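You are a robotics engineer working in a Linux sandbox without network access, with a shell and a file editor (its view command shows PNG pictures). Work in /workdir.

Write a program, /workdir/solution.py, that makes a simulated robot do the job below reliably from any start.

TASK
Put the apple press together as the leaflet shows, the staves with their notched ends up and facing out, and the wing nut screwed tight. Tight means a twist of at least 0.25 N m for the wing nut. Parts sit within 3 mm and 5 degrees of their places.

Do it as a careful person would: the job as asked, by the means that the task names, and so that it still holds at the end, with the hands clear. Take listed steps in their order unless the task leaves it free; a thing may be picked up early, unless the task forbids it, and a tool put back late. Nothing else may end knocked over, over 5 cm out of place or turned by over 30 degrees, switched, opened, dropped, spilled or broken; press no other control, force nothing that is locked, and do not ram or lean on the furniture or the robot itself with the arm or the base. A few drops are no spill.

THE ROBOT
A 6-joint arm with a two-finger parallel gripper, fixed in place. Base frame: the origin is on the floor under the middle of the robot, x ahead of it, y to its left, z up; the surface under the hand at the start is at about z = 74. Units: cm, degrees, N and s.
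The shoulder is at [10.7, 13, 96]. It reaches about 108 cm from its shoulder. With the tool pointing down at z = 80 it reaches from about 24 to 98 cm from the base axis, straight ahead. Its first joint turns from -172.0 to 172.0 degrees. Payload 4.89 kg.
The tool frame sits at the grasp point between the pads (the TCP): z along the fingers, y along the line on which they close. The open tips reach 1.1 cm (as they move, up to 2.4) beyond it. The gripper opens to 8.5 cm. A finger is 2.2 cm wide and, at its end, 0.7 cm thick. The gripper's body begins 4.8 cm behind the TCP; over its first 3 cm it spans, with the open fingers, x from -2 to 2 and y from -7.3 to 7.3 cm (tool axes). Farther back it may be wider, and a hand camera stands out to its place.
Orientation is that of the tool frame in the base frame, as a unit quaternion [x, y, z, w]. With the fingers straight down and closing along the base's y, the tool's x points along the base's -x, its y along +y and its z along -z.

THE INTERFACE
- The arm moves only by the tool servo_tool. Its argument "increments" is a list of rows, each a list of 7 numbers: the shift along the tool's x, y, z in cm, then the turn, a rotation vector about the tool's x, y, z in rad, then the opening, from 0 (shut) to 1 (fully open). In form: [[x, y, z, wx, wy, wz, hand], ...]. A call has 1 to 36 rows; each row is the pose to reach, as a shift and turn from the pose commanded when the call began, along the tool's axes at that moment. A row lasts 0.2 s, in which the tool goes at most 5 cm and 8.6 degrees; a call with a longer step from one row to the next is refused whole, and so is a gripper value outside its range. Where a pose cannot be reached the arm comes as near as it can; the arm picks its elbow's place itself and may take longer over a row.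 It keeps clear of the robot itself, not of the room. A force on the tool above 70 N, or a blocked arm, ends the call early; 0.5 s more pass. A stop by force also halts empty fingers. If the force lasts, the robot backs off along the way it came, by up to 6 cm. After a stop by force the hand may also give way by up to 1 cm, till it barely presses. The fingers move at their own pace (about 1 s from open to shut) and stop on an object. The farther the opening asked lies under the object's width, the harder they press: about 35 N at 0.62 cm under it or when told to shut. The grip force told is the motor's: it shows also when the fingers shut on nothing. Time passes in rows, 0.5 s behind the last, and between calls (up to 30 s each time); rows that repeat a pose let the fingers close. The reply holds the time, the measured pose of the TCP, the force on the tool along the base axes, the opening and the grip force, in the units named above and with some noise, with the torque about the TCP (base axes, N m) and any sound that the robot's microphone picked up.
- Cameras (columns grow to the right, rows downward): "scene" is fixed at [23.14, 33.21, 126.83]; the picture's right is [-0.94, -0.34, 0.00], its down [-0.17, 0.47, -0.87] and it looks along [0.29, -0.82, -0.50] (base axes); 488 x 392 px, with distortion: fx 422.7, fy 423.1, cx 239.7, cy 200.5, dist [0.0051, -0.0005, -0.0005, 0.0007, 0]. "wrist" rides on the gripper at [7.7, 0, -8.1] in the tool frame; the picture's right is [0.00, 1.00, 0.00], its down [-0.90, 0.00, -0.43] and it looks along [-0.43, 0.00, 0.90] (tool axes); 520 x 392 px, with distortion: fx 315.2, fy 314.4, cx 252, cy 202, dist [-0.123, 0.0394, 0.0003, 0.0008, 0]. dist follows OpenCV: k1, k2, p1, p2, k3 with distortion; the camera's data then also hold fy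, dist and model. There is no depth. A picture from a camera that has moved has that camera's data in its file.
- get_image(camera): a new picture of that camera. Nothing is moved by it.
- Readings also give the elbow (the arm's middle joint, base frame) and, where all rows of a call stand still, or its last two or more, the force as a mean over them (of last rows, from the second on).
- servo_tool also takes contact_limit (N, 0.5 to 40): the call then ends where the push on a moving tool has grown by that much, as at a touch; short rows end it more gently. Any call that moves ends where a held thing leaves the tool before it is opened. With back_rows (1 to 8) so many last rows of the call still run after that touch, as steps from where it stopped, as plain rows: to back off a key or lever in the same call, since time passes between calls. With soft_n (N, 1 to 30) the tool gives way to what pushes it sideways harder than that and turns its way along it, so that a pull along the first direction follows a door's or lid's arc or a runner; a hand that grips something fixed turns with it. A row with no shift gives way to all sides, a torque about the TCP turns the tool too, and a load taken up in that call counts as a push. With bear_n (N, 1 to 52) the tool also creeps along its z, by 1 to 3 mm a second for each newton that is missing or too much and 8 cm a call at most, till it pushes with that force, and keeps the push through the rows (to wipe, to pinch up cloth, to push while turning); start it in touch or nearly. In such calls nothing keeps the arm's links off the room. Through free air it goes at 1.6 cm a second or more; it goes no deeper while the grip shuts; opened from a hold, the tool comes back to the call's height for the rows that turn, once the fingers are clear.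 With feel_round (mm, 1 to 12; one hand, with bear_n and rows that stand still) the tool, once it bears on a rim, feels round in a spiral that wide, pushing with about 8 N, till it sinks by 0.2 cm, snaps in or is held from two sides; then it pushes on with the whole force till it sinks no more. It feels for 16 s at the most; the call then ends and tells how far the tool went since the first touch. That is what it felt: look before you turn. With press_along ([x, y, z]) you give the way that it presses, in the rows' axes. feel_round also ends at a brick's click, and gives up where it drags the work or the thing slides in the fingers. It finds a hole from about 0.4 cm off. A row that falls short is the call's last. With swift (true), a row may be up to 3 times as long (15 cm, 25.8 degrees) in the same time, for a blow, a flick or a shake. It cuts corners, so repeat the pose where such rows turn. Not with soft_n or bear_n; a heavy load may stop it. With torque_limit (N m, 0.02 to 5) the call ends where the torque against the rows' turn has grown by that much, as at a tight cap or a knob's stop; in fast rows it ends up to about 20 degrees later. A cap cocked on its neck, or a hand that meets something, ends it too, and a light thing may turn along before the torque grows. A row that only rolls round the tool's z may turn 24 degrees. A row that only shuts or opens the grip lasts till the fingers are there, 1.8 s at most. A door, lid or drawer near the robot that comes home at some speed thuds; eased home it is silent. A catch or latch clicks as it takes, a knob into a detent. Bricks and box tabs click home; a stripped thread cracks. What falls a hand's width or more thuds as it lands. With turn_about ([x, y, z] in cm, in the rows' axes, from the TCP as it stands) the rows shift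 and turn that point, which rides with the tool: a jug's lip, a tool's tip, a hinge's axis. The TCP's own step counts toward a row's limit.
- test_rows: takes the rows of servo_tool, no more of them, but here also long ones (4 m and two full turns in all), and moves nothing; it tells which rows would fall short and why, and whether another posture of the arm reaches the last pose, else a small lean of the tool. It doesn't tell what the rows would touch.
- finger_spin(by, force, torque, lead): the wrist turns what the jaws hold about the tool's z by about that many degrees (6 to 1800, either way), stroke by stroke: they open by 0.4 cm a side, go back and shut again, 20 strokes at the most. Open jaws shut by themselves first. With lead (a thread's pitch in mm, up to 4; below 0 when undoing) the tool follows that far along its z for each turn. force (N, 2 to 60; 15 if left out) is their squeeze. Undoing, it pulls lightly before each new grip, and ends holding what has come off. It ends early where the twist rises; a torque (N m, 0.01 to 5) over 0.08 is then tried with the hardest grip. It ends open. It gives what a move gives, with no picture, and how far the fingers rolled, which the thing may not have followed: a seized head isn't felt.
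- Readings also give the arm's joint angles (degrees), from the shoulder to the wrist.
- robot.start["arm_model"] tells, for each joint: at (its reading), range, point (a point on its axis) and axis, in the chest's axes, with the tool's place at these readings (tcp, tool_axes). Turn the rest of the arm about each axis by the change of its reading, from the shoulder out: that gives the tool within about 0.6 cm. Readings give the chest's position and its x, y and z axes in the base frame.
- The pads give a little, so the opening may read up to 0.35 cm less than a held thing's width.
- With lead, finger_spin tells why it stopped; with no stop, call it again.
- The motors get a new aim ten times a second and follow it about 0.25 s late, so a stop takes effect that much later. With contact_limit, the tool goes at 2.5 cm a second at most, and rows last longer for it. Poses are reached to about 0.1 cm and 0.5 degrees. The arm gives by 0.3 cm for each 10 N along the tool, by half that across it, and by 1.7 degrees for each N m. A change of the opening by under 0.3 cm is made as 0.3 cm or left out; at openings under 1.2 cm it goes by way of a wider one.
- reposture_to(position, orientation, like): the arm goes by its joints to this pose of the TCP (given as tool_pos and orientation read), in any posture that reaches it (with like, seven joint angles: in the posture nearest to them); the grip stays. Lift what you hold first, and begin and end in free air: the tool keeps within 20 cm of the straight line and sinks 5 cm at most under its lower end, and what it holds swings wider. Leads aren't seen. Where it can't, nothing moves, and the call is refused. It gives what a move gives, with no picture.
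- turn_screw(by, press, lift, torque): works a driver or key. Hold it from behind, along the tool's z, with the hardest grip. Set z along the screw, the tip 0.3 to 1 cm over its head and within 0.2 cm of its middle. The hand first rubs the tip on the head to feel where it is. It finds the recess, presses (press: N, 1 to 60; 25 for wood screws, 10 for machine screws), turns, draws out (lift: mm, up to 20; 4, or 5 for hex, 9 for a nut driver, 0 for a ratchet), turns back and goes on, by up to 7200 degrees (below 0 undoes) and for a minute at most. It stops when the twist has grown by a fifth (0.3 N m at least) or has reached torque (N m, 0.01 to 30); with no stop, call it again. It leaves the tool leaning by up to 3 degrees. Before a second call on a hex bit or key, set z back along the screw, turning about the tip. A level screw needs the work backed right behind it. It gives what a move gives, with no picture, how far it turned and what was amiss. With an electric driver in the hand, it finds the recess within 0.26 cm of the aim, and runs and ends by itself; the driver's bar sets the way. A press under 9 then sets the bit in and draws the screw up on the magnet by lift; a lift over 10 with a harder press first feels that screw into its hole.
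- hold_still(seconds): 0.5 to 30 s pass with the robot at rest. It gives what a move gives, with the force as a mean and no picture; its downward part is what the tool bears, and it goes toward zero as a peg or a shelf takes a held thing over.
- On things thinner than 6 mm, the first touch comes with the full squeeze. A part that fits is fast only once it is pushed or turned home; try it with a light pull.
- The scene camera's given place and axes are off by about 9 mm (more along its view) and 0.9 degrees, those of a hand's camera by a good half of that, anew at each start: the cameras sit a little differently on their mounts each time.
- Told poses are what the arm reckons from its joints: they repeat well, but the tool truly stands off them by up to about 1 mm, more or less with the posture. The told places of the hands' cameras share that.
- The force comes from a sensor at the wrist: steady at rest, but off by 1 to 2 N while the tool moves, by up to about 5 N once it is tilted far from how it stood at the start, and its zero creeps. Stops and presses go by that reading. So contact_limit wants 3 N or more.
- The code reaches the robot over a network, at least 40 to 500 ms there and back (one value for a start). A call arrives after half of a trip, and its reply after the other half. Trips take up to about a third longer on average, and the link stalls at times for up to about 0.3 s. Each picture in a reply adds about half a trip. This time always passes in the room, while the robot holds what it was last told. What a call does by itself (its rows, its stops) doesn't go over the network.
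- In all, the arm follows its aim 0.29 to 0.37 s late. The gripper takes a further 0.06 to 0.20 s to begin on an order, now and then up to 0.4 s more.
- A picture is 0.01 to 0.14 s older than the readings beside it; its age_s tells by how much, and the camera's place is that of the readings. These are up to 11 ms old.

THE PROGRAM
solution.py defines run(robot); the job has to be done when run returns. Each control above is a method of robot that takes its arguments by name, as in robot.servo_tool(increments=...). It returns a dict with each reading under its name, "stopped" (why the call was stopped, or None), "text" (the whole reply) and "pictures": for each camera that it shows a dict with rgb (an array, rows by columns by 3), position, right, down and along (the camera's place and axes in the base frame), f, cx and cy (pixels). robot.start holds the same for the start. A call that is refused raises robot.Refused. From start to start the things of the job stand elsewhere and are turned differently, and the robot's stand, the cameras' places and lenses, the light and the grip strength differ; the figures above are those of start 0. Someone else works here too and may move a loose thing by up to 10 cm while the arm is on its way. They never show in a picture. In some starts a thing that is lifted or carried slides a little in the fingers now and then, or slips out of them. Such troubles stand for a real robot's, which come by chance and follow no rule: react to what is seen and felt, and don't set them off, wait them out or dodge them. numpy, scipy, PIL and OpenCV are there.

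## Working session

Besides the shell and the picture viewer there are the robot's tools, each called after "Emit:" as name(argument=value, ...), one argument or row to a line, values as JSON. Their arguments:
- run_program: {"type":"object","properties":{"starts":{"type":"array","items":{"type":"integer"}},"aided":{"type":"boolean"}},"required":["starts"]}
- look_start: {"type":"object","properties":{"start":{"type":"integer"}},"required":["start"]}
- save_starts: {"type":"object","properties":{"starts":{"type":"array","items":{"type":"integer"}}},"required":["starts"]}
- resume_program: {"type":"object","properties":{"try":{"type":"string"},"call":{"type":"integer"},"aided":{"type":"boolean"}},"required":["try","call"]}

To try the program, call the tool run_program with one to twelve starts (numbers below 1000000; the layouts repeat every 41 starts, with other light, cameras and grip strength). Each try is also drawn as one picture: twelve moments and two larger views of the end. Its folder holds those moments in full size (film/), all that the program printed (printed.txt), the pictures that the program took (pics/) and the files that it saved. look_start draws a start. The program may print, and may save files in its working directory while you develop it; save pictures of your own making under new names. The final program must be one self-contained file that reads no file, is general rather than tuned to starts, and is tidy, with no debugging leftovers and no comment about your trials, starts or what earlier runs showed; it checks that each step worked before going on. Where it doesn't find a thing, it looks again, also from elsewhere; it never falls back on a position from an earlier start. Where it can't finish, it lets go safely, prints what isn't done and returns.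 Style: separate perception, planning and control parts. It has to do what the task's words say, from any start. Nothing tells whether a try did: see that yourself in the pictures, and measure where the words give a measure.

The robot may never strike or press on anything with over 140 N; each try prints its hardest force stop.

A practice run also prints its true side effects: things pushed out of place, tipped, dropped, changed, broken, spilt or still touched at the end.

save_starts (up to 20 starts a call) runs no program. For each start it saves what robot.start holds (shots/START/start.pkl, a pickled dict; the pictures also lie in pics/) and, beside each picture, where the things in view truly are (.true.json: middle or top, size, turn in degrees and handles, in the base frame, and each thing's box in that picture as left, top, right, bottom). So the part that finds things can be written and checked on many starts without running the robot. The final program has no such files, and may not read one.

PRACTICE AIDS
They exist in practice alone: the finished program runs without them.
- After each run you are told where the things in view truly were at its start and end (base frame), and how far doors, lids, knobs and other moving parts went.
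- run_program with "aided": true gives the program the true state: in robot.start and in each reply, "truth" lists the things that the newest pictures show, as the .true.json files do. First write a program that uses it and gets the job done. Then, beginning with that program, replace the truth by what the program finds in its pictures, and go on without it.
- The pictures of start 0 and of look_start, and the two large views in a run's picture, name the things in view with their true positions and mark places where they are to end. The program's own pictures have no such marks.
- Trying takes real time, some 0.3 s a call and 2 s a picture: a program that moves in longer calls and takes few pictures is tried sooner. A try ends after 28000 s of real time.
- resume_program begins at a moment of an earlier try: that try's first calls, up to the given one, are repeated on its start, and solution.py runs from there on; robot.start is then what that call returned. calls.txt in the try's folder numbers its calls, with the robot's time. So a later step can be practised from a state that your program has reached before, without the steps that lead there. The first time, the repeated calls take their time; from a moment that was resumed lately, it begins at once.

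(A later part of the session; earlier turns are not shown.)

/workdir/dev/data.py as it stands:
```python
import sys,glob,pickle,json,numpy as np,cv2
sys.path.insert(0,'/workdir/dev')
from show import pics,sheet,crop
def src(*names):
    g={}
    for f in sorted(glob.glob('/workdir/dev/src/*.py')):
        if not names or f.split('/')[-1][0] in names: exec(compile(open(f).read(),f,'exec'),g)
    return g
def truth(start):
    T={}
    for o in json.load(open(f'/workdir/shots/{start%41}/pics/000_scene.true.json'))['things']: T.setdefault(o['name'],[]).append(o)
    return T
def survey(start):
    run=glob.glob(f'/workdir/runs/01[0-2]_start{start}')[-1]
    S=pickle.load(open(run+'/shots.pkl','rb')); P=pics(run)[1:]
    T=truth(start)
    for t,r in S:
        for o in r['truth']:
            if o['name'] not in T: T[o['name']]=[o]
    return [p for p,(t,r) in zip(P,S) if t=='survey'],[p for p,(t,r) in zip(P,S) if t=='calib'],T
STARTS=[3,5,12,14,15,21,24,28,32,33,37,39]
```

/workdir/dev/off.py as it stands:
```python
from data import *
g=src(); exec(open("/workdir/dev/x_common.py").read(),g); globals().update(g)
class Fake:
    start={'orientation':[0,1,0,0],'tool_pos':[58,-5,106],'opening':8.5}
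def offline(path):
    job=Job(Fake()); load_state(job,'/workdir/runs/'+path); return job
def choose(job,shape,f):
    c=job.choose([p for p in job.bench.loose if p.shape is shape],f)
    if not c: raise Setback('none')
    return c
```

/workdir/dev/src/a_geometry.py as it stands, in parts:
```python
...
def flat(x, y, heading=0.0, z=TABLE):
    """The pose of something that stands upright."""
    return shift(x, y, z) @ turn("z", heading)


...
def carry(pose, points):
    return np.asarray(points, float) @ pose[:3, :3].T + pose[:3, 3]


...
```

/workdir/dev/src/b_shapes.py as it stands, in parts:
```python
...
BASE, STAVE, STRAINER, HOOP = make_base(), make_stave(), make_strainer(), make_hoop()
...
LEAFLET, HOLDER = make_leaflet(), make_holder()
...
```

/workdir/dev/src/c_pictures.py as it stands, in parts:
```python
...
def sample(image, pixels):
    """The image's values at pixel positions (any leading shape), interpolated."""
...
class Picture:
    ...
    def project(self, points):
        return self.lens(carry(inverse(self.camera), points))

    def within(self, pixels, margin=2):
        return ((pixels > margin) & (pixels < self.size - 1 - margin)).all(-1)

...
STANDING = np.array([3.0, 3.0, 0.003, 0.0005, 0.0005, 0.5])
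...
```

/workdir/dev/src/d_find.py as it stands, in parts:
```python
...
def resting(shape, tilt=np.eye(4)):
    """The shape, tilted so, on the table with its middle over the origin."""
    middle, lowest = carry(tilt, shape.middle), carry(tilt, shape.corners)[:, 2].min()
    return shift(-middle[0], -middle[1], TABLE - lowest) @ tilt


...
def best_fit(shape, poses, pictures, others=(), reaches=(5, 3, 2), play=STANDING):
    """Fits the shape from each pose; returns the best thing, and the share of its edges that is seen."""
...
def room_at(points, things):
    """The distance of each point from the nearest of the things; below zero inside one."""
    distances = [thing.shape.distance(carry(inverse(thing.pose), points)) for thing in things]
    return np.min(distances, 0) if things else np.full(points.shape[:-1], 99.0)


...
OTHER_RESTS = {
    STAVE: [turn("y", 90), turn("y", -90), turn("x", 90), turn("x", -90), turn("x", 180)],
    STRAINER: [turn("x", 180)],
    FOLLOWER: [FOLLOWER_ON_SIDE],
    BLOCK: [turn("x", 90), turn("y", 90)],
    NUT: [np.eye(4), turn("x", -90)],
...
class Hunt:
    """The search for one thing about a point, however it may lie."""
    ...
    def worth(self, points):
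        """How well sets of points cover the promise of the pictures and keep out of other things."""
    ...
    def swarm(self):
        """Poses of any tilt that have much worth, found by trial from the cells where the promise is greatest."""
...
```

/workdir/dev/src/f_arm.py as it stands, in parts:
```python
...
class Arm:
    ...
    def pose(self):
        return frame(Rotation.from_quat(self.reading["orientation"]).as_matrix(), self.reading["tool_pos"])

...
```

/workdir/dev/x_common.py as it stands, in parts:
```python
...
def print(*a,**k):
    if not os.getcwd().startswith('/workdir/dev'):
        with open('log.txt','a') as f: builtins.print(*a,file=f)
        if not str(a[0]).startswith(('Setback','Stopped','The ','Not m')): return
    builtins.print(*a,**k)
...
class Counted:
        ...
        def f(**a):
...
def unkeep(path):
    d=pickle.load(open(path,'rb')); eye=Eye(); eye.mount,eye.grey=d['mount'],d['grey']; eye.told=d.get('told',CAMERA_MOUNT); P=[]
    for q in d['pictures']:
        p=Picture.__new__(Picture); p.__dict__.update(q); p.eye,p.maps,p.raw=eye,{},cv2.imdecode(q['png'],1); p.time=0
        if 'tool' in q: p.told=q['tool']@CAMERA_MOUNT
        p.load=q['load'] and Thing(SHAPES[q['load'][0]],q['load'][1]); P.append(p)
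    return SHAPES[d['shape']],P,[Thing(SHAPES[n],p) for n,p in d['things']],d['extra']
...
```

View /workdir/v/f3.png

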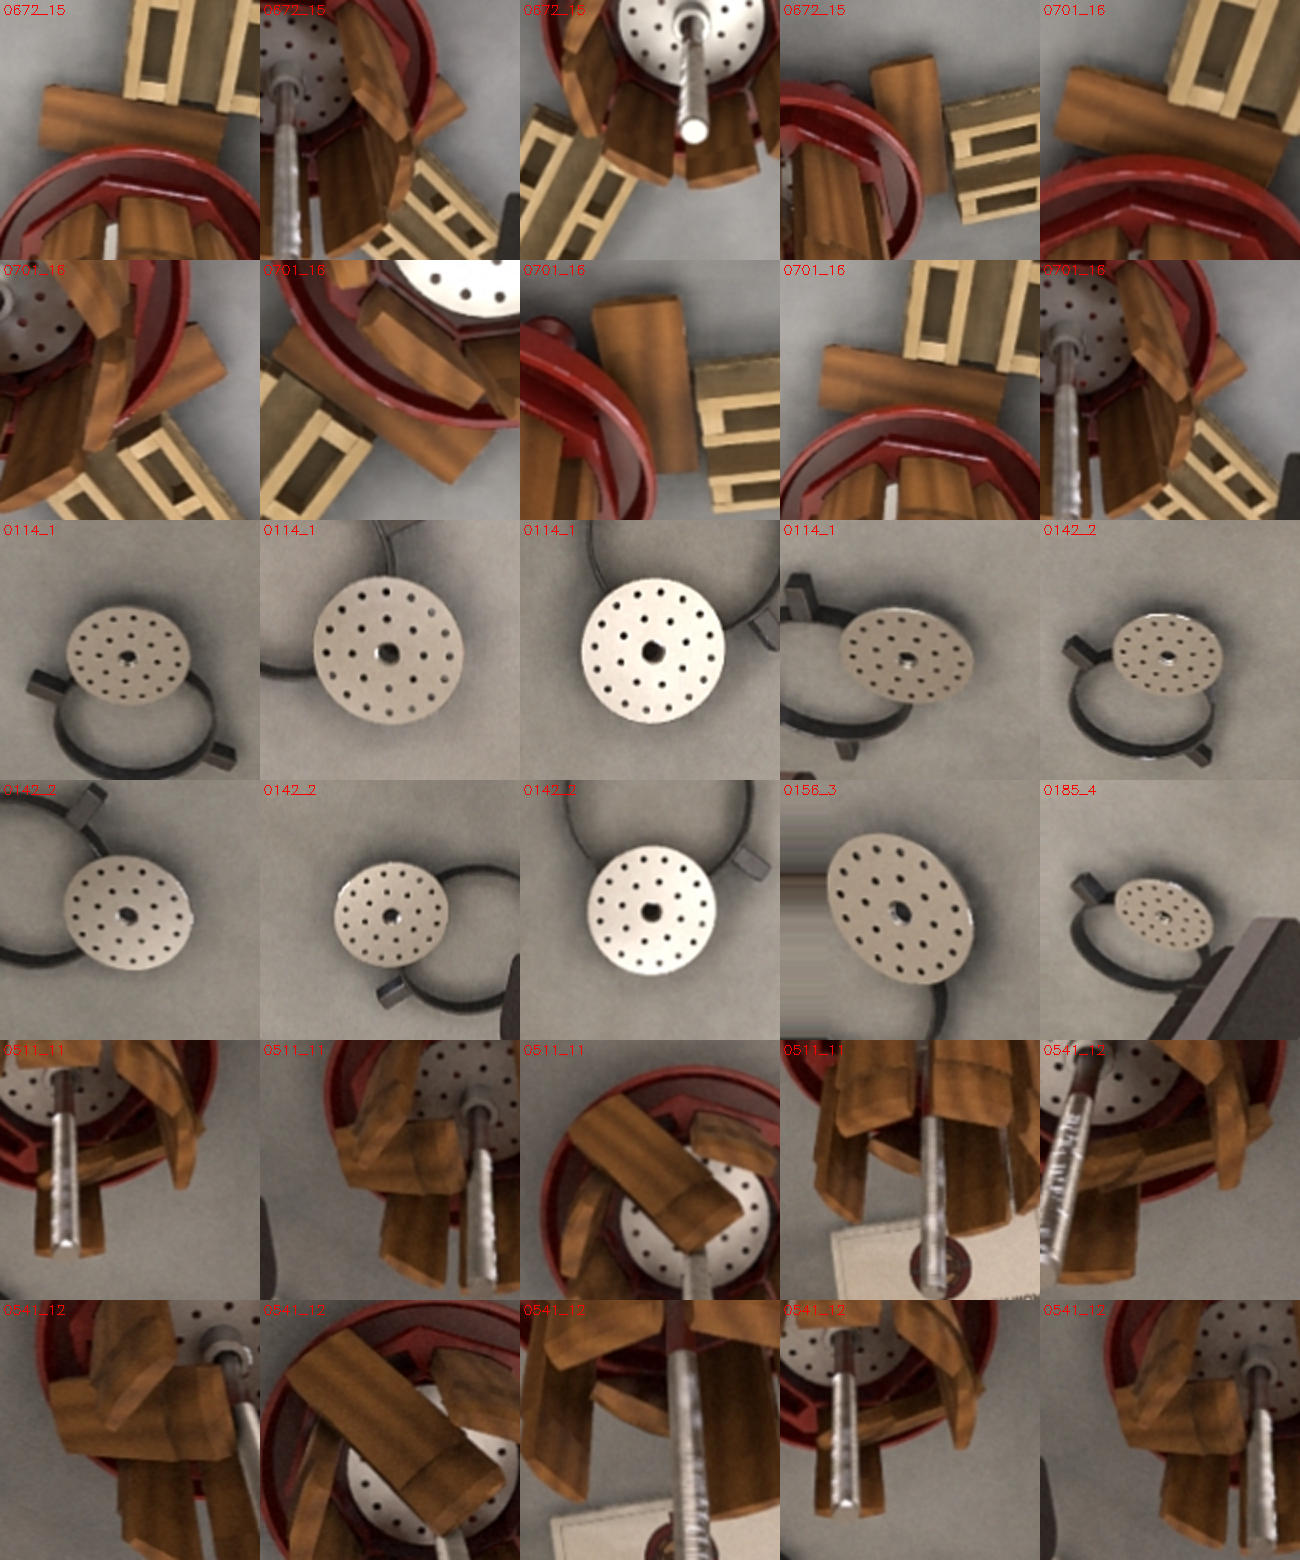

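```bash
cd /workdir/dev; ls ../runs/*/hunt_*.pkl | wc -l; ls ../runs/*/hunt_*.pkl | cut -d/ -f3 | sort | uniq -c | tr '\n' ' '; cat src/b_shapes.py
```

```text
1045
      2 023_start2       2 023_start3       2 024_start5       4 024_start8       1 025_start14       2 025_start15       5 025_start16       1 025_start18       3 025_start19      28 026_start21      15 026_start22      15 026_start23      16 026_start24      10 026_start25      10 026_start26       4 028_start25       4 029_start26       3 030_start26       5 030_start27       1 030_start28       3 030_start29       9 031_start27       2 032_start34      12 032_start38       2 032_start39       4 033_start27       1 034_start42       1 034_start43       3 034_start44     151 034_start46       2 034_start47       2 034_start49     145 034_start50       2 039_start46       8 040_start50      48 041_start46       3 043_start48       1 044_start51       3 044_start52       1 044_start55       1 044_start56      43 044_start57       1 044_start59       2 044_start60       2 047_start57       3 047_start65       3 047_start67       1 047_start76      13 047_start80      11 047_start84       1 052_start234567       1 052_start65       2 052_start67       1 052_start76       7 052_start80       6 052_start84       1 061_start84       6 062_start14      53 062_start22      16 062_start3      20 062_start30      34 062_start492027      15 062_start9       2 065_start22      38 066_start12      17 066_start19      51 066_start2      21 066_start26      40 066_start34      54 066_start36      43 066_start8 # =============================================================================
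# Shapes of the things and of the hand
# =============================================================================
# Each part's origin is the middle of its underside.  A stave's notch faces its +x.

RIM_RADIUS, RIM_TOP, PAN_RADIUS, PAN_BOTTOM = 9.48, 4.38, 9.15, 2.27
SPOUT_END, SPOUT_HALF, SPOUT_BOTTOM, SPOUT_TOP = 11.73, 1.08, 2.6, 4.1
RING_TOP, RING_INNER, RING_OUTER = 4.6, 5.0, 7.255
POCKET_INNER, POCKET_OUTER, POCKET_HALF, BULGE = 5.33, 6.8, 1.94, 0.27
FLOOR, SPINDLE_RADIUS, SPINDLE_TOP = 3.0, 0.6, 19.9
STAVE_HALF, STAVE_INNER, STAVE_OUTER, STAVE_NOTCH, STAVE_TIP = 1.88, 5.37, 6.77, 6.42, 6.09
STAVE_SHOULDER, STAVE_BEVEL, STAVE_HEIGHT = 8.6, 10.5, 11.0
STAVE_MIDDLE = (STAVE_INNER + STAVE_OUTER) / 2
STAVE_HEAD = (STAVE_INNER + STAVE_NOTCH) / 2 - STAVE_MIDDLE
SIEVE_RADIUS, SIEVE_TOP, SIEVE_INNER, SIEVE_OUTER, SIEVE_HOLE = 4.6, 0.38, 2.19, 3.78, 0.263
HUB_RADIUS, HUB_TOP, BORE = 1.2, 2.3, 0.665
HOOP_INNER, HOOP_OUTER, HOOP_HEIGHT, LUG_END, LUG_HALF = 6.52, 6.81, 1.72, 9.55, 0.66
DISC_RADIUS, DISC_TOP, TUBE_RADIUS, TUBE_TOP = 4.93, 1.05, 1.47, 9.1
BLOCK_LONG, BLOCK_WIDE, BLOCK_TOP = 4.37, 2.08, 2.34
COLLAR_RADIUS, COLLAR_TOP = 1.83, 1.18
NUT_RADIUS, NUT_TOP, WING_HALF, NUT_SPAN = 1.18, 2.0, 0.33, 5.56
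THREAD_START, PITCH = 19.4, 0.175
WING = [(1.1, 0.36), (2.19, 0.85), (2.78, 2.06), (2.65, 3.12), (2.31, 3.38), (1.73, 3.31), (1.1, 2.05)]
HOLDER_LONG, HOLDER_WIDE, HOLDER_PLATE = 10.6, 4.52, 0.5
RAIL_LONG, RAIL_INNER, RAIL_OUTER, RAIL_TOP = 10.54, 1.2, 4.22, 2.5
LEAFLET_HALF, LEAFLET_RIDGE, LEAFLET_TOP, LEAFLET_DEPTH = 21.07, 15.1, 27.3, 18.4


def arc_section(inner, outer, half, z):
    """A section with a flat inner side and a rounded outer side."""
    y = np.linspace(-half, half, 7)
    x = outer - BULGE * (y / half) ** 2
    return np.c_[np.r_[inner, x, inner], np.r_[-half, y, half], np.full(9, z)]


def octagon(apothem, z):
    return carry(turn("z", 22.5), circle(apothem / np.cos(np.pi / 8), z, 8))


def make_base():
    """The spout points along +x, in line with the first pocket."""
    pan = Solid(np.r_[circle(PAN_RADIUS, PAN_BOTTOM, 72), circle(RIM_RADIUS, RIM_TOP, 72)])
    spout = box((PAN_RADIUS - 0.2, SPOUT_END), (-SPOUT_HALF, SPOUT_HALF), (SPOUT_BOTTOM, SPOUT_TOP))
    spindle = Drum(SPINDLE_RADIUS, FLOOR, SPINDLE_TOP)
    pocket = arc_section(POCKET_INNER, POCKET_OUTER, POCKET_HALF, RING_TOP)
    patches = [dark_patch(carry(turn("z", 45 * k), pocket)) for k in range(8)]
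    patches.append(dark_patch(octagon(RING_OUTER, RING_TOP), dark_inside=False))
    bulk = [Drum(RIM_RADIUS, 0, RING_TOP, RING_INNER), Drum(RIM_RADIUS, 0, FLOOR), spout, spindle]
    shape = Shape("base", "red", [pan, spout, spindle], patches, outlined=[pan, spout], bulk=bulk)
    shape.hides = lambda eye, points, grow=0.0: spindle.crossed(eye, points, grow + 0.15)
    return shape


def make_stave():
    def section(outer, z, half=STAVE_HALF):
        return arc_section(STAVE_INNER, outer, half, z) - [STAVE_MIDDLE, 0, 0]

    body = Solid(np.r_[section(STAVE_OUTER, 0), section(STAVE_OUTER, STAVE_SHOULDER)])
    head = Solid(np.r_[section(STAVE_NOTCH, STAVE_SHOULDER - 1), section(STAVE_NOTCH, STAVE_BEVEL),
                       section(STAVE_TIP, STAVE_HEIGHT)])
    creases = []
    for side, (outer, z) in itertools.product((1, -1), ((STAVE_OUTER, STAVE_SHOULDER), (STAVE_TIP, STAVE_HEIGHT))):
        creases.append(crease(*section(outer, z)[::side][:2], (0, -side, 0)))
    return Shape("stave", "oak", [body, head], creases)


def make_strainer():
    holes = np.r_[circle(SIEVE_INNER, SIEVE_TOP, 8), circle(SIEVE_OUTER, SIEVE_TOP, 16)]
    patches = [dark_patch(circle(SIEVE_HOLE, SIEVE_TOP, 6, hole)) for hole in holes]
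    patches.append(dark_patch(circle(BORE, HUB_TOP, 24)))
    solids = [Drum(SIEVE_RADIUS, 0, SIEVE_TOP), Drum(HUB_RADIUS, 0, HUB_TOP)]
    return Shape("strainer", "steel", solids, patches, outlined=[])


def make_hoop():
    count = 40
    outer, inner = circle(HOOP_OUTER, 0, count), circle(HOOP_INNER, 0, count)
    solids = []
    for k in range(count):
        foot = np.array([outer[k - 1], outer[k], inner[k - 1], inner[k]])
        solids.append(Solid(np.r_[foot, foot + HOOP_HEIGHT * UP]))
    lugs = [box((side * (HOOP_INNER + 0.1), side * LUG_END), (-LUG_HALF, LUG_HALF), (0, HOOP_HEIGHT))
            for side in (1, -1)]
    return Shape("hoop", "iron", solids + lugs, bulk=[Drum(HOOP_OUTER, 0, HOOP_HEIGHT, HOOP_INNER)] + lugs)


def make_follower():
    solids = [Drum(DISC_RADIUS, 0, DISC_TOP), Drum(TUBE_RADIUS, 0.5, TUBE_TOP)]
    return Shape("follower", "beech", solids, [dark_patch(circle(BORE, TUBE_TOP, 24))])


def make_block():
    solid = box((-BLOCK_LONG, BLOCK_LONG), (-BLOCK_WIDE, BLOCK_WIDE), (0, BLOCK_TOP))
    return Shape("block", "walnut", [solid])


def make_collar():
    return Shape("collar", "brass", [Drum(COLLAR_RADIUS, 0, COLLAR_TOP)])


def make_nut():
    wings = [Solid([(side * x, y, z) for x, z in WING for y in (-WING_HALF, WING_HALF)]) for side in (1, -1)]
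    return Shape("wing nut", "red", [Drum(NUT_RADIUS - 0.02, 0, NUT_TOP)] + wings)


def make_holder():
    plate = box((-HOLDER_LONG, HOLDER_LONG), (-HOLDER_WIDE, HOLDER_WIDE), (0, HOLDER_PLATE))
    rails = [box((-RAIL_LONG, RAIL_LONG), (side * RAIL_INNER, side * RAIL_OUTER), (0, RAIL_TOP)) for side in (1, -1)]
    return Shape("stave holder", "pine", [plate] + rails)


def make_leaflet():
    """The origin is the middle of the lower edge; the sheet leans back toward +x."""
    section = [(0, 0), (LEAFLET_RIDGE, LEAFLET_TOP), (LEAFLET_DEPTH, 0)]
    return Shape("leaflet", "paper", [Solid([(x, y, z) for x, z in section for y in (-LEAFLET_HALF, LEAFLET_HALF)])])


BASE, STAVE, STRAINER, HOOP = make_base(), make_stave(), make_strainer(), make_hoop()
FOLLOWER, BLOCK, COLLAR, NUT = make_follower(), make_block(), make_collar(), make_nut()
LEAFLET, HOLDER = make_leaflet(), make_holder()
FOLLOWER_ON_SIDE = turn("y", 90 + np.degrees(np.arctan2(DISC_RADIUS - TUBE_RADIUS, TUBE_TOP - DISC_TOP)))

WIDEST = 8.5
PAD_GAP, PAD_HALF, PAD_TIP, PAD_RUBBER, PAD_BACK = 4.228, 1.09, 1.055, 0.14, -2.67
CAMERA_MOUNT = shift(7.675, 0, -8.04) @ turn("y", -25.46) @ turn("z", 90)


def tip_reach(opening):
    """How far the fingertips stand beyond the grasp point."""
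    return 5.72 * np.sqrt(1 - ((opening / 2 - 0.57) / 5.72) ** 2) - 3.31


@functools.lru_cache(None)
def make_hand(opening):
    """The gripper in the tool's frame; its bulk takes in the body and the camera."""
    h, tip = opening / 2, tip_reach(opening)
    knuckle = np.radians(46.0 * (1 - opening / WIDEST))
    elbow = (3.06 + 3.17 * np.cos(knuckle - 0.12), -8.3 + 3.17 * np.sin(knuckle - 0.12))

    def link(side, a, b, half_x, thick):
        ring = circle(thick, count=8)[:, :2]
        return Solid([(x, side * y, z) for y, z in np.r_[ring + a, ring + b] for x in (-half_x, half_x)])

    pads = [box((-1.1, 1.1), (side * h, side * (h + 0.72)), (tip - 3.75, tip)) for side in (1, -1)]
    rest = []
    for side in (1, -1):
        rest += [box((-0.8, 0.8), (side * (h + 0.7), side * (h + 1.4)), (tip - 4.5, tip - 0.8)),
                 link(side, (h + 0.75, tip - 4.45), (h + 2.55, tip - 5.1), 1.35, 0.62),
                 link(side, (h + 2.55, tip - 5.1), elbow, 1.2, 0.7),
                 link(side, (3.06, -8.3), elbow, 1.2, 0.7),
                 link(side, (1.32, -7.7), (h + 0.75, tip - 4.45), 1.95, 0.6)]
    rest.append(box((-2, 2), (-4.3, 4.3), (-9.6, -6.5)))
    behind = [Drum(3.9, -15, -9.5), box((-5.4, -3), (-1.5, 1.5), (-12.8, -8.2)), box((3, 8), (-1.3, 1.3), (-13, -10.3)),
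              Solid(carry(shift(8.2, 0, -10.3) @ turn("y", -25.5), box(*[(-1.5, 1.5)] * 3).corners))]
    return Shape("hand", "iron", pads + rest, bulk=pads + rest + behind)


def make_pad_marks():
    """Sharp edges on the two open pads: the tip, the far side, and two of the bright flank."""
    edges = []
    for side in (1, -1):
        inner, flank = side * PAD_GAP, side * (PAD_GAP + PAD_RUBBER)
        near, far = PAD_TIP - 3.5, PAD_TIP - 0.7
        edges += [((-0.6, inner, PAD_TIP), (0.6, inner, PAD_TIP), (0, 0, -1), (0, -side, 0)),
                  ((-PAD_HALF, inner, near), (-PAD_HALF, inner, far), (1, 0, 0), (0, -side, 0)),
                  ((PAD_HALF, flank, near), (PAD_HALF, flank, far), (0, -side, 0), (1, 0, 0)),
                  ((PAD_HALF, flank + side * 0.1, PAD_BACK), (PAD_HALF, flank + side * 0.55, PAD_BACK),
                   (0, 0, -1), (1, 0, 0))]
    marks = (*np.array(edges, float).swapaxes(0, 1), np.full(len(edges), SHADE))
    return Shape("pads", "iron", [box((-1, 1), (-1, 1), (-30, -29))], [marks], outlined=[])


PAD_MARKS = make_pad_marks()
```

```bash
cd /workdir/dev; cat > t47.py <<'E'
from off import *
R='/workdir/runs/066_start36/'
st=sorted(glob.glob(R+'state_*.pkl'),key=lambda f:int(f.split('_')[-1][:-4]))[-1]
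job=offline(st[len('/workdir/runs/'):]); b=job.bench
for n in ('hunt_0672_15','hunt_0701_16'):
  shape,P,things,pt=unkeep(R+n+'.pkl')
  print([(t.shape.name,t.middle) for t in things if t.shape is HOLDER],pt)
  h=Hunt(shape,P,things,pt,b.clutter)
  res=[]
  for tilt in OTHER_RESTS[STAVE][:2]:
    for a in range(0,360,10):
        s,share=best_fit(STAVE,[flat(43.6,-51.7,a,0)@resting(STAVE,tilt)],P,things,(6,4,3,2),STANDING); res.append((share,s))
  res.sort(key=lambda p:-p[0])
  for share,s in res[:4]:
    pts=carry(s.pose,.9*h.skin+.1*STAVE.middle)
    vals=np.array([sample(v,p.project(pts))*p.within(p.project(pts)) for p,v in h.maps.items()])
    print(s.middle,share,s.pose[2,:3],s.pose[:3,2],'worth',h.worth(pts),vals.mean(1),room_at(pts,things).min())
  for q in h.swarm(): print('  swarm',carry(q,STAVE.middle),q[2,:3],q[:3,2],h.worth(carry(q,h.skin)))
  rows=[np.hstack([p.raw[:,:,::-1],cv2.cvtColor(np.uint8((h.maps[p].clip(-1,1)+1)*127),cv2.COLOR_GRAY2BGR)]) for p in P]
cv2.imwrite('/workdir/v/f2b.png',np.vstack([np.hstack(rows[:2]),np.hstack(rows[2:4])])[::1,::1])
E
python3 t47.py
```

```text
[('stave holder', array([ 55.24, -45.14,  75.25]))] [ 50.2  -58.58 106.26]
[ 43.73 -51.72  74.7 ] 0.530559213099849 [-1.  0. -0.] [-0.68  0.73 -0.  ] worth -0.02358210567445366 [0.68 0.16 0.01 0.6 ] -1.329361318064926
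[ 43.73 -51.72  74.7 ] 0.5271398550450053 [-1.  0. -0.] [-0.68  0.73 -0.  ] worth -0.02383197993932218 [0.68 0.16 0.01 0.6 ] -1.3293606020243516
[ 43.7  -51.73  74.7 ] 0.5256504256893356 [-1.  0. -0.] [-0.68  0.73 -0.  ] worth -0.034830778672035864 [0.67 0.17 0.01 0.61] -1.3293805484357222
[ 43.73 -51.69  74.7 ] 0.5076557412794253 [-1.  0. -0.] [-0.69  0.72 -0.  ] worth -0.012706486039358006 [0.68 0.16 0.   0.59] -1.329395499256762
  swarm [ 44.43 -50.87  75.97] [-0.33  0.94  0.01] [-0.88  0.48  0.01] 0.41894052109055335
  swarm [ 44.11 -51.28  75.99] [-0.06 -1.    0.02] [-0.82  0.57  0.02] 0.41526412888779307
  swarm [ 44.08 -51.36  76.01] [ 0.36 -0.93 -0.  ] [-0.69  0.72 -0.  ] 0.41182189756364096
  swarm [ 44.25 -50.7   76.68] [-0.3   0.95 -0.12] [-0.9   0.43 -0.12] 0.3969317801122088
  swarm [ 44.41 -51.57  76.18] [ 0.23 -0.97 -0.04] [ 0.82 -0.57 -0.04] 0.3716970618674168
[('stave holder', array([ 55.24, -45.14,  75.25]))] [ 44.02 -51.59  76.07]
[ 43.73 -51.74  74.7 ] 0.5606666569411755 [-1.  0. -0.] [-0.68  0.73 -0.  ] worth 0.037366397705823715 [0.76 0.23 0.38 0.62 0.68 0.16 0.01 0.61] -1.3292855895362266
[ 43.73 -51.74  74.7 ] 0.5574760975785877 [-1.  0. -0.] [-0.68  0.73 -0.  ] worth 0.037588314143495415 [0.76 0.23 0.38 0.62 0.68 0.16 0.01 0.61] -1.329282391329997
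[ 43.71 -51.75  74.7 ] 0.5320868814338205 [-1.  0. -0.] [-0.68  0.73 -0.  ] worth 0.027740223501622575 [0.76 0.23 0.38 0.63 0.67 0.17 0.01 0.61] -1.3293130377609117
[ 43.74 -51.75  74.7 ] 0.45147534529596256 [-1. -0.  0.] [ 0.69 -0.73  0.  ] worth 0.12711885780514778 [ 0.72  0.24  0.47  0.61  0.68  0.17 -0.    0.54] -1.3293947498194711
  swarm [ 44.17 -51.45  76.02] [ 0.24 -0.97  0.01] [-0.63  0.78  0.01] 0.5105795786377257
  swarm [ 44.59 -50.74  75.91] [-0.29  0.96 -0.01] [-0.9   0.44 -0.01] 0.4739254354273726
  swarm [ 41.98 -50.95  78.85] [-0.41  0.19 -0.89] [ 0.05  0.45 -0.89] 0.4331457265652716
  swarm [ 41.8  -50.66  79.35] [ 0.44 -0.16 -0.89] [ 0.09  0.46 -0.89] 0.4318641263380414
  swarm [ 44.42 -51.58  75.89] [-0.38  0.92 -0.01] [ 0.83 -0.56 -0.01] 0.4281531376109342
```

View /workdir/v/f2b.png

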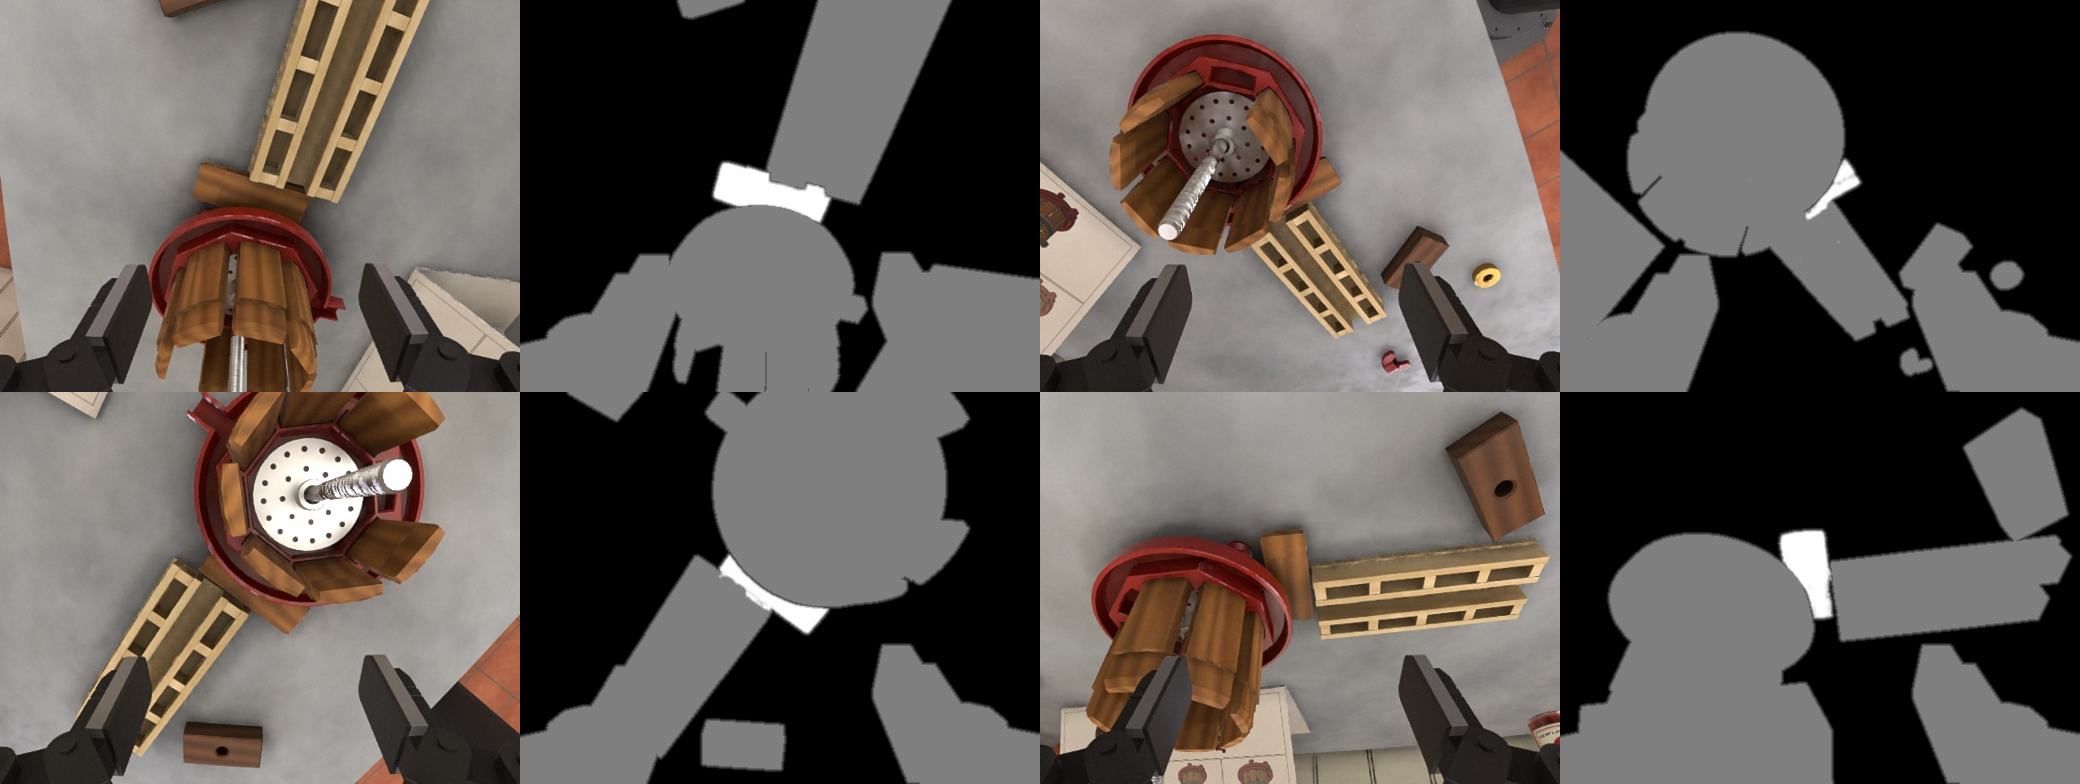

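```bash
cd /workdir/dev; sed -n 1,330p src/e_plan.py
```

```text
# =============================================================================
# Planning: the arm's joints, room to move, grasps and routes
# =============================================================================

SHOULDER = np.array([6.0, 0.0, 96.0])
UPPER_ARM, FOREARM, WRIST_SIDE, WRIST_DROP, HAND_LENGTH = 42.5, 39.22, 13.39, 10.0, 24.2
JOINT_LOW = np.array([-113.0, -85.0, 5.0, -55.0, 22.0, -172.0])
JOINT_HIGH = np.array([150.0, 105.0, 158.0, 255.0, 158.0, 172.0])
# For some swings of the first joint, the least lift of the second that keeps the arm off the robot's mast.
MAST_SWINGS = (-113, -110, -107, -104, -85, -10, 10, 20, 40, 75, 120, 150)
MAST_LIFTS = (37, 28, 0, -26, -70, -70, -39, -35, -16, -13.5, 2.5, 20)
FAR = 4.0
STAND_OFF = 9.0


def swing_axes(swing):
    zero = np.zeros_like(swing)
    return np.stack([np.cos(swing), np.sin(swing), zero], -1), np.stack([-np.sin(swing), np.cos(swing), zero], -1)


def arm_at(joints):
    """For rows of six joint angles: the tool's poses, and the elbow and the three wrist joints."""
    swing, lift, bend, pitch, yaw, roll = np.radians(joints).T[..., None]
    out, side = swing_axes(swing[:, 0])
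    elbow = SHOULDER + UPPER_ARM * (np.sin(lift) * out + np.cos(lift) * UP)
    first = elbow + FOREARM * (np.sin(lift + bend) * out + np.cos(lift + bend) * UP)
    slope = lift + bend - pitch
    ahead = np.cos(slope) * out - np.sin(slope) * UP
    second = first + WRIST_SIDE * side
    third = second + WRIST_DROP * ahead
    z = np.cos(yaw) * side - np.sin(yaw) * (np.cos(slope) * UP + np.sin(slope) * out)
    x = -np.cos(roll) * ahead - np.sin(roll) * np.cross(z, ahead)
    poses = np.tile(np.eye(4), (len(joints), 1, 1))
    poses[:, :3] = np.stack([x, np.cross(z, x), z, third + HAND_LENGTH * z], -1)
    return poses, (elbow, first, second, third)


def joint_room(joints):
    """How far each joint is from the ends of its range."""
    room = np.minimum(joints - JOINT_LOW, JOINT_HIGH - joints)
    room[:, 1] = np.minimum(room[:, 1], joints[:, 1] - np.interp(joints[:, 0], MAST_SWINGS, MAST_LIFTS))
    return room


def joints_for(poses):
    """The joint angles, elbow up, for each of the tool's poses; NaN where it is out of reach."""
    x, z = poses[:, :3, 0], poses[:, :3, 2]
    third = poses[:, :3, 3] - HAND_LENGTH * z - SHOULDER
    with np.errstate(invalid="ignore", divide="ignore"):
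        swing = np.arctan2(third[:, 1], third[:, 0]) - np.arcsin(WRIST_SIDE / np.hypot(third[:, 0], third[:, 1]))
        out, side = swing_axes(swing)
        ahead = unit(np.cross(z, side))
        first = third - WRIST_DROP * ahead
        along, up = (first * out).sum(1), first[:, 2]
        bend = np.arccos((along ** 2 + up ** 2 - UPPER_ARM ** 2 - FOREARM ** 2) / (2 * UPPER_ARM * FOREARM))
        lift = np.arctan2(along, up) - np.arctan2(FOREARM * np.sin(bend), UPPER_ARM + FOREARM * np.cos(bend))
        slope = np.arctan2(-ahead[:, 2], (ahead * out).sum(1))
        roll = np.arctan2(-(x * np.cross(z, ahead)).sum(1), -(x * ahead).sum(1))
        joints = np.degrees(np.c_[swing, lift, bend, lift + bend - slope, np.arccos((z * side).sum(1)), roll])
        joints[~(joint_room(joints) > 0).all(1)] = np.nan
    return joints


def strain(joints):
    """How near each posture is to the ends of the joints' ranges."""
    return (np.clip(1 - joint_room(joints) / [12, 10, 30, 30, 28, 12], 0, 1) ** 2).sum(1)


def arm_balls(joints):
    """Balls that cover the arm behind the gripper, and how far they and the hand keep from the robot itself."""
    poses, (elbow, first, second, third) = arm_at(joints)
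    side, z = (second - first) / WRIST_SIDE, poses[:, :3, 2]

    def chain(a, b, count):
        return a[:, None] + (b - a)[:, None] * np.linspace(0, 1, count)[:, None]

    upper = chain(SHOULDER + 13.8 * side, elbow + 13.8 * side, 8)
    fore = chain(elbow, first, 9)
    wrist = np.concatenate([chain(first - 2 * side, second, 4), chain(second, third, 3)], 1)
    hand = chain(third - 2 * z, third + 9 * z, 4)
    balls = np.concatenate([upper, fore, wrist, hand], 1)
    radii = np.repeat([6.5, 5.0, 5.0, 4.8], [8, 9, 7, 4])
    corners = np.array([(8.2, 0, -10.3), (0, 5, -7), (0, -5, -7), (0, 0, 0), (-3.5, 0, -10.5), (0, 0, -12)])
    outer = np.concatenate([corners @ poses[:, :3, :3].swapaxes(1, 2) + poses[:, None, :3, 3], hand], 1)
    column = np.broadcast_to(SHOULDER + np.outer(np.arange(-40, 8, 6), UP), (len(joints), 8, 3))
    inner = np.concatenate([upper, fore, column], 1)
    apart = np.linalg.norm(outer[:, :, None] - inner[:, None], axis=-1)
    apart -= np.repeat([3.0, 4.5], [6, 4])[:, None] + np.repeat([7.0, 5.0, 11.0], [8, 9, 8])
    return balls, radii, apart.min((1, 2))


class Cloud:
    """Points on the skin of some solids, in bunches, for quick tests of distance."""

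    def __init__(self, solids, spacing=1.0):
        points = np.concatenate([solid.skin(spacing) for solid in solids])
        bunches = [points[np.unique(np.round(points / 0.35), axis=0, return_index=True)[1]]]
        while len(bunches[0]) > 40:
            ordered = [bunch[np.argsort(bunch[:, np.ptp(bunch, axis=0).argmax()])] for bunch in bunches]
            bunches = [half for bunch in ordered for half in np.array_split(bunch, 2)]
        self.points = np.array([np.resize(bunch, (len(bunches[0]), 3)) for bunch in bunches])
        self.centres = (self.points.min(1) + self.points.max(1)) / 2
        self.radii = np.linalg.norm(self.points - self.centres[:, None], axis=2).max(1)

    def distance(self, poses, things):
        """For each pose of the cloud, its distance to the nearest of the things, up to FAR."""
        least = np.full(len(poses), FAR)
        for thing in things:
            local = (inverse(thing.pose) @ poses)[:, :3].swapaxes(1, 2)
            rough = thing.shape.distance(self.centres @ local[:, :3] + local[:, 3:])
            bound = np.minimum(least, (rough + self.radii).min(1) + 1e-6)
            pose, bunch = np.nonzero(rough - self.radii < bound[:, None])
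            fine = thing.shape.distance(self.points[bunch] @ local[pose, :3] + local[pose, 3:])
            np.minimum.at(least, pose, fine.min(1))
        return least


@functools.lru_cache(None)
def hand_cloud(opening):
    return Cloud(make_hand(opening).bulk)


@functools.lru_cache(None)
def shape_cloud(shape):
    return Cloud(shape.bulk)


TABLE_TOP = Thing(Shape("table", "table", [box((-300, 300), (-300, 300), (-50, 0))]), flat(0, 0))


def clearances(poses, opening, things, own=()):
    """For each pose of the tool: its joints, the room between robot and things, and that to the table and own.

    The room is below zero where the pose is out of reach.
    """
    joints = joints_for(poses)
    room, under = np.full((2, len(poses)), -1.0)
    live = np.nonzero(~np.isnan(joints[:, 0]))[0]
    cloud = hand_cloud(round(min(opening, WIDEST), 1))
    under[live] = cloud.distance(poses[live], [TABLE_TOP, *own])
    live = live[under[live] > -0.5]
    if len(live):
        balls, radii, least = arm_balls(joints[live])
        least = np.where(least > 0, FAR, -1)
        for thing in [TABLE_TOP, *things]:
            least = np.minimum(least, (thing.shape.distance(carry(inverse(thing.pose), balls)) - radii).min(1))
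        room[live] = np.minimum(least, cloud.distance(poses[live], things))
    return joints, room, under


Grasp = namedtuple("Grasp", "pose width cost berth", defaults=[2.4])


def pinches(lowest, closing, down, width, tilts, cost=0.0, best=0.0):
    """Grasps that close along an axis, leaning about it from down, with the pads reaching as far as lowest."""
    closing, down = np.array(closing, float), np.array(down, float)
    across = np.cross(closing, down)
    grasps = []
    for tilt, sign in itertools.product(tilts, (1, -1)):
        s, c = np.sin(np.radians(tilt)), np.cos(np.radians(tilt))
        z, y = c * down - s * across, sign * closing
        tip = lowest - 1.1 * abs(s) * down - 1.2 * s * across
        pose = frame(np.c_[np.cross(y, z), y, z], tip - tip_reach(width) * z)
        grasps.append(Grasp(pose, width, cost + (abs(abs(tilt) - best) / 30) ** 2))
    return grasps


def either_side(heights, depth, closing, down, *details):
    """Pinches at some heights of a part that lies on one side or the other, reaching a depth past its axis."""
    return [grasp for height in heights for way in (down, -down)
            for grasp in pinches(height * UP + depth * way, closing, way, *details)]


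def camera_low(grasps):
    """The grasps in which the camera is on the lower side of the hand, and sees what hangs under it."""
    return [grasp for grasp in grasps if grasp.pose[2, 0] < 0]


def both_ways(*tilts):
    return sorted({sign * tilt for tilt in tilts for sign in (1, -1)})


def spins(step_degrees):
    return np.array([turn("z", angle) for angle in np.arange(0, 360, step_degrees)])


class Handling:
    """How a part may be held.

    grasps are for putting it on the press, others only for setting it down elsewhere, upright or else
    in one of the tilts; turns leave it looking the same; it comes down on its place from the height entry.
    In cramped places each grasp may also be made with the fingers less far apart.
    """

    def __init__(self, grasps, others, turns, entry, tilts=()):
        cramped = [grasp._replace(cost=grasp.cost + 2, berth=0.9) for grasp in grasps + others]
        self.grasps, self.turns, self.entry, self.tilts = grasps + others + cramped, turns, entry, tilts
        self.final = np.arange(len(self.grasps)) < len(grasps)


X, Y, Z = np.eye(3)
HANDLING = {
    STAVE: Handling(
        camera_low(pinches((STAVE_HEAD, 0, 8.9), X, -Z, 1.05, both_ways(8, 16, 24, 32, 40), best=24)),
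        pinches((STAVE_HEAD, 0, 8.9), X, -Z, 1.05, both_ways(0, 52, 64, 76), 0.3)
        + pinches((0, 0, 7.8), Y, -Z, 3.8, both_ways(0, 12, 24, 36, 48, 60, 72, 84), 0.3)
        + either_side([7.0], 0.48, Y, X, 3.8, both_ways(0, 20, 35, 45, 55), 0.3, 45)
        + either_side([1.3, 3.0, 5.0, 9.3], 0.48, Y, X, 3.8, both_ways(0, 22, 45), 1.0, 22)
        + either_side([2.0, 5.5], 0.6, X, Y, 1.4, both_ways(0, 25, 50), 1.0)
        + either_side([5.5], -0.7, X, Y, 1.4, both_ways(0, 15, 30), 1.5)
        + pinches((0, 0, 2.0), X, Z, 1.4, both_ways(0, 25, 50), 1.0)
        + pinches((0, 0, 1.7), Y, Z, 3.8, both_ways(0, 20, 40, 60, 75), 2.0)
        + pinches((STAVE_HEAD, 0, 9.4), Y, -Z, 3.8, both_ways(0, 20, 40, 60, 72), 2.0),
        spins(360), RING_TOP - FLOOR, [turn("y", 90), turn("y", -90), turn("x", 90), turn("x", -90)]),
    STRAINER: Handling(
        pinches((0, 0, 0.6), X, -Z, 2.4, (32, 38, 44, 50, 56), best=38),
        pinches((0, 0, 0.6), X, -Z, 2.4, (0, 15, 64)) + pinches((0, 2.8, 0.19), Z, -Y, 0.38, (0,), 2.0),
        spins(15), SPINDLE_TOP - FLOOR, [turn("x", 45)]),
    HOOP: Handling(
        pinches((8.3, 0, 0.2), Y, -Z, 1.35, (0, -12, -24, -36, -48), best=12), [], spins(180), 2.5),
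    FOLLOWER: Handling(
        pinches((0, 0, 7.0), X, -Z, 2.95, (20, 28, 36, 44, 52), best=24),
        pinches((0, 0, 6.0), X, -Z, 2.95, (0, 20, 40, 55, 65, 72, 80, 88, 100, 113, 130)), spins(15), 14.5,
        [FOLLOWER_ON_SIDE]),
    BLOCK: Handling(
        pinches((0, 0, 0.5), Y, -Z, 4.2, both_ways(0, 12, 24, 36, 48)),
        pinches((0, 0.5, 1.17), Z, -Y, 2.35, both_ways(0, 20), 2.0), spins(180), 5.3, [turn("x", 48), turn("x", 132)]),
    COLLAR: Handling(
        pinches((0, 0, 0.15), X, -Z, 3.7, (0, 12, 24, 36)),
        pinches((0, 0, 0.15), X, -Z, 3.7, (48, 56)), spins(15), 2.9),
    NUT: Handling(
        pinches((0, 0, 1.0), X, -Z, NUT_SPAN, (0,)),
        either_side([2.06], 1.03, X, Y, NUT_SPAN, both_ways(0, 30, 38, 45, 52), 0.0, 45)
        + either_side([1.55], 1.03, X, Y, NUT_SPAN, both_ways(38, 45, 52), 2.0, 45)
        + either_side([1.0], 0.55, Z, Y, 2.0, (0,), 2.0)
        + pinches((0, 0, 2.9), X, Z, NUT_SPAN, both_ways(0, 20), 2.0) + pinches((0, 0, 1.8), Y, Z, 2.3, (0,), 2.0),
        spins(180), SPINDLE_TOP - THREAD_START, [turn("x", 90), turn("x", -90), turn("x", 180)]),
}


def jaws_round(grasp, taking):
    """The opening with which the hand comes to a part or leaves it."""
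    return min(grasp.width + (grasp.berth if taking else min(grasp.berth, 1.2)), WIDEST)


def grasp_costs(shape, pose, things, shunned, taking, rise, usable):
    """For each usable grasp and each turn of a part at this pose, the cost of taking or leaving it there.

    Poses of the tool like those shunned cost more, and none is tried a third time for taking.
    """
    handling = HANDLING[shape]
    costs = np.full((len(handling.grasps), len(handling.turns)), np.inf)
    backs = np.array([shift(z=-back) for back in (0, 2, 4.5, STAND_OFF)])
    rises = np.array([shift(z=height) for height in np.linspace(0, rise, int(rise / 2.5) + 2)[1:]])
    for width, berth in {(grasp.width, grasp.berth) for grasp in handling.grasps}:
        chosen = [k for k, grasp in enumerate(handling.grasps)
                  if usable[k] and (grasp.width, grasp.berth) == (width, berth)]
        if not chosen:
            continue
        tools = (pose @ handling.turns @ np.array([handling.grasps[k].pose for k in chosen])[:, None]).reshape(-1, 4, 4)
        opening = jaws_round(handling.grasps[chosen[0]], taking)
        stages = [(np.eye(4), back, opening, [Thing(shape, pose)]) for back in backs]
        stages += [(up, np.eye(4), width, []) for up in rises]
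        live, worst = np.arange(len(tools)), np.zeros(len(tools))
        for up, back, jaws, own in stages:
            joints, room, under = clearances(up @ tools[live] @ back, jaws, things, own)
            if own and not back[2, 3]:
                first = np.full((len(tools), 6), np.nan)
                first[live] = joints
            cost = 2 * strain(joints) + 4 * np.clip(1 - room / 2, 0, 1) ** 2 + 6 * (room < 0.25)
            worst[live] = np.maximum(worst[live], cost)
            live = live[(room > 0.25 * (berth > 1)) & (under > 0.08) & (np.abs(joints - first[live]).max(1) < 90)]
        found = np.full(len(tools), np.inf)
        found[live] = worst[live]
        failures = sum((np.linalg.norm((tools - other)[:, :3, 3], axis=1) < 2.5)
                       & ((tools * other)[:, :3, :3].sum((1, 2)) > 2.85) for other in shunned)
        costs[chosen] = np.where(taking & (failures > 1), np.inf, found + 4 * failures).reshape(len(chosen), -1)
    return costs + np.array([grasp.cost / 2 for grasp in handling.grasps])[:, None]


def straight(start, goal, spacing=2.0):
    distance, angle = gap(start, goal)
    count = int(np.ceil(max(distance / spacing, angle / (1.9 * spacing), 1e-9)))
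    return np.array([between(start, goal, (k + 1) / count) for k in range(count)])


def sweep(start, goal):
    """The tool's poses while the joints go evenly from one posture to another."""
    a, b = joints_for(np.array([start, goal]))
    if np.abs(a - b).max() < 1e-6:
        return goal[None]
    poses = arm_at(np.linspace(a, b, 400))[0]
    moved = np.linalg.norm(np.diff(poses[:, :3, 3], axis=0), axis=1)
    turned = np.degrees(np.linalg.norm(np.diff(poses[:, :3, :3], axis=0), axis=(1, 2)) / np.sqrt(2))
    way = np.cumsum(np.maximum(moved / 1.7, turned / 3.2))
    picked = np.searchsorted(way, np.linspace(0, way[-1], int(way[-1]) + 2)[1:-1])
    return np.concatenate([poses[picked + 1], goal[None]])


def aloft(pose, height):
    """The pose raised to a height, and drawn in or out as far as it takes to be in easy reach."""
    if pose[2, 3] >= height:
        return pose
    out = unit((pose[:3, 3] - SHOULDER) * [1, 1, 0])
    pulls = np.array([0, -1, 1, -2, 2, -4, 4, -6, 6, -9, 9, -12, 12, -16, -20])
    poses = np.array([shift(*(pull * out + (height - pose[2, 3]) * UP)) @ pose for pull in pulls])
    joints = joints_for(poses)
    cost = np.nan_to_num(np.abs(pulls) + 3 * strain(joints), nan=np.inf)
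    return poses[cost.argmin()] if np.isfinite(cost.min()) else None


def loaded_clearances(poses, opening, things, held):
    """For each pose of the tool: its joints, and the rooms that robot and load have to the things and the table."""
    joints, *rooms = clearances(poses, opening, things)
    if held:
        rooms.append(shape_cloud(held.shape).distance(poses @ held.pose, [TABLE_TOP, *things]))
    return joints, np.array(rooms)


def passable(path, opening, things, held, margin):
    """Whether robot and load keep the margin along a path; straight above its ends less will do."""
    path = path[np.isfinite(joints_for(path[:3])[:, 0]).argmax():]  # it may begin just beyond the reach reckoned with
    joints, rooms = loaded_clearances(path, opening, things, held)
    if np.isnan(joints).any() or np.abs(np.diff(joints, axis=0)).max() > 30:
        return False
    steps = np.diff(path, axis=0)
    lengths = np.linalg.norm(steps[:, :2, 3], axis=1) + 3 * np.linalg.norm(steps[:, :3, :3], axis=(1, 2))
    way = np.r_[0, np.cumsum(lengths)]
    for room in rooms:
        ends = np.minimum(min(room[0], 1) - 0.3 + 0.2 * way, min(room[-1], 1) - 0.3 + 0.2 * (way[-1] - way))
```

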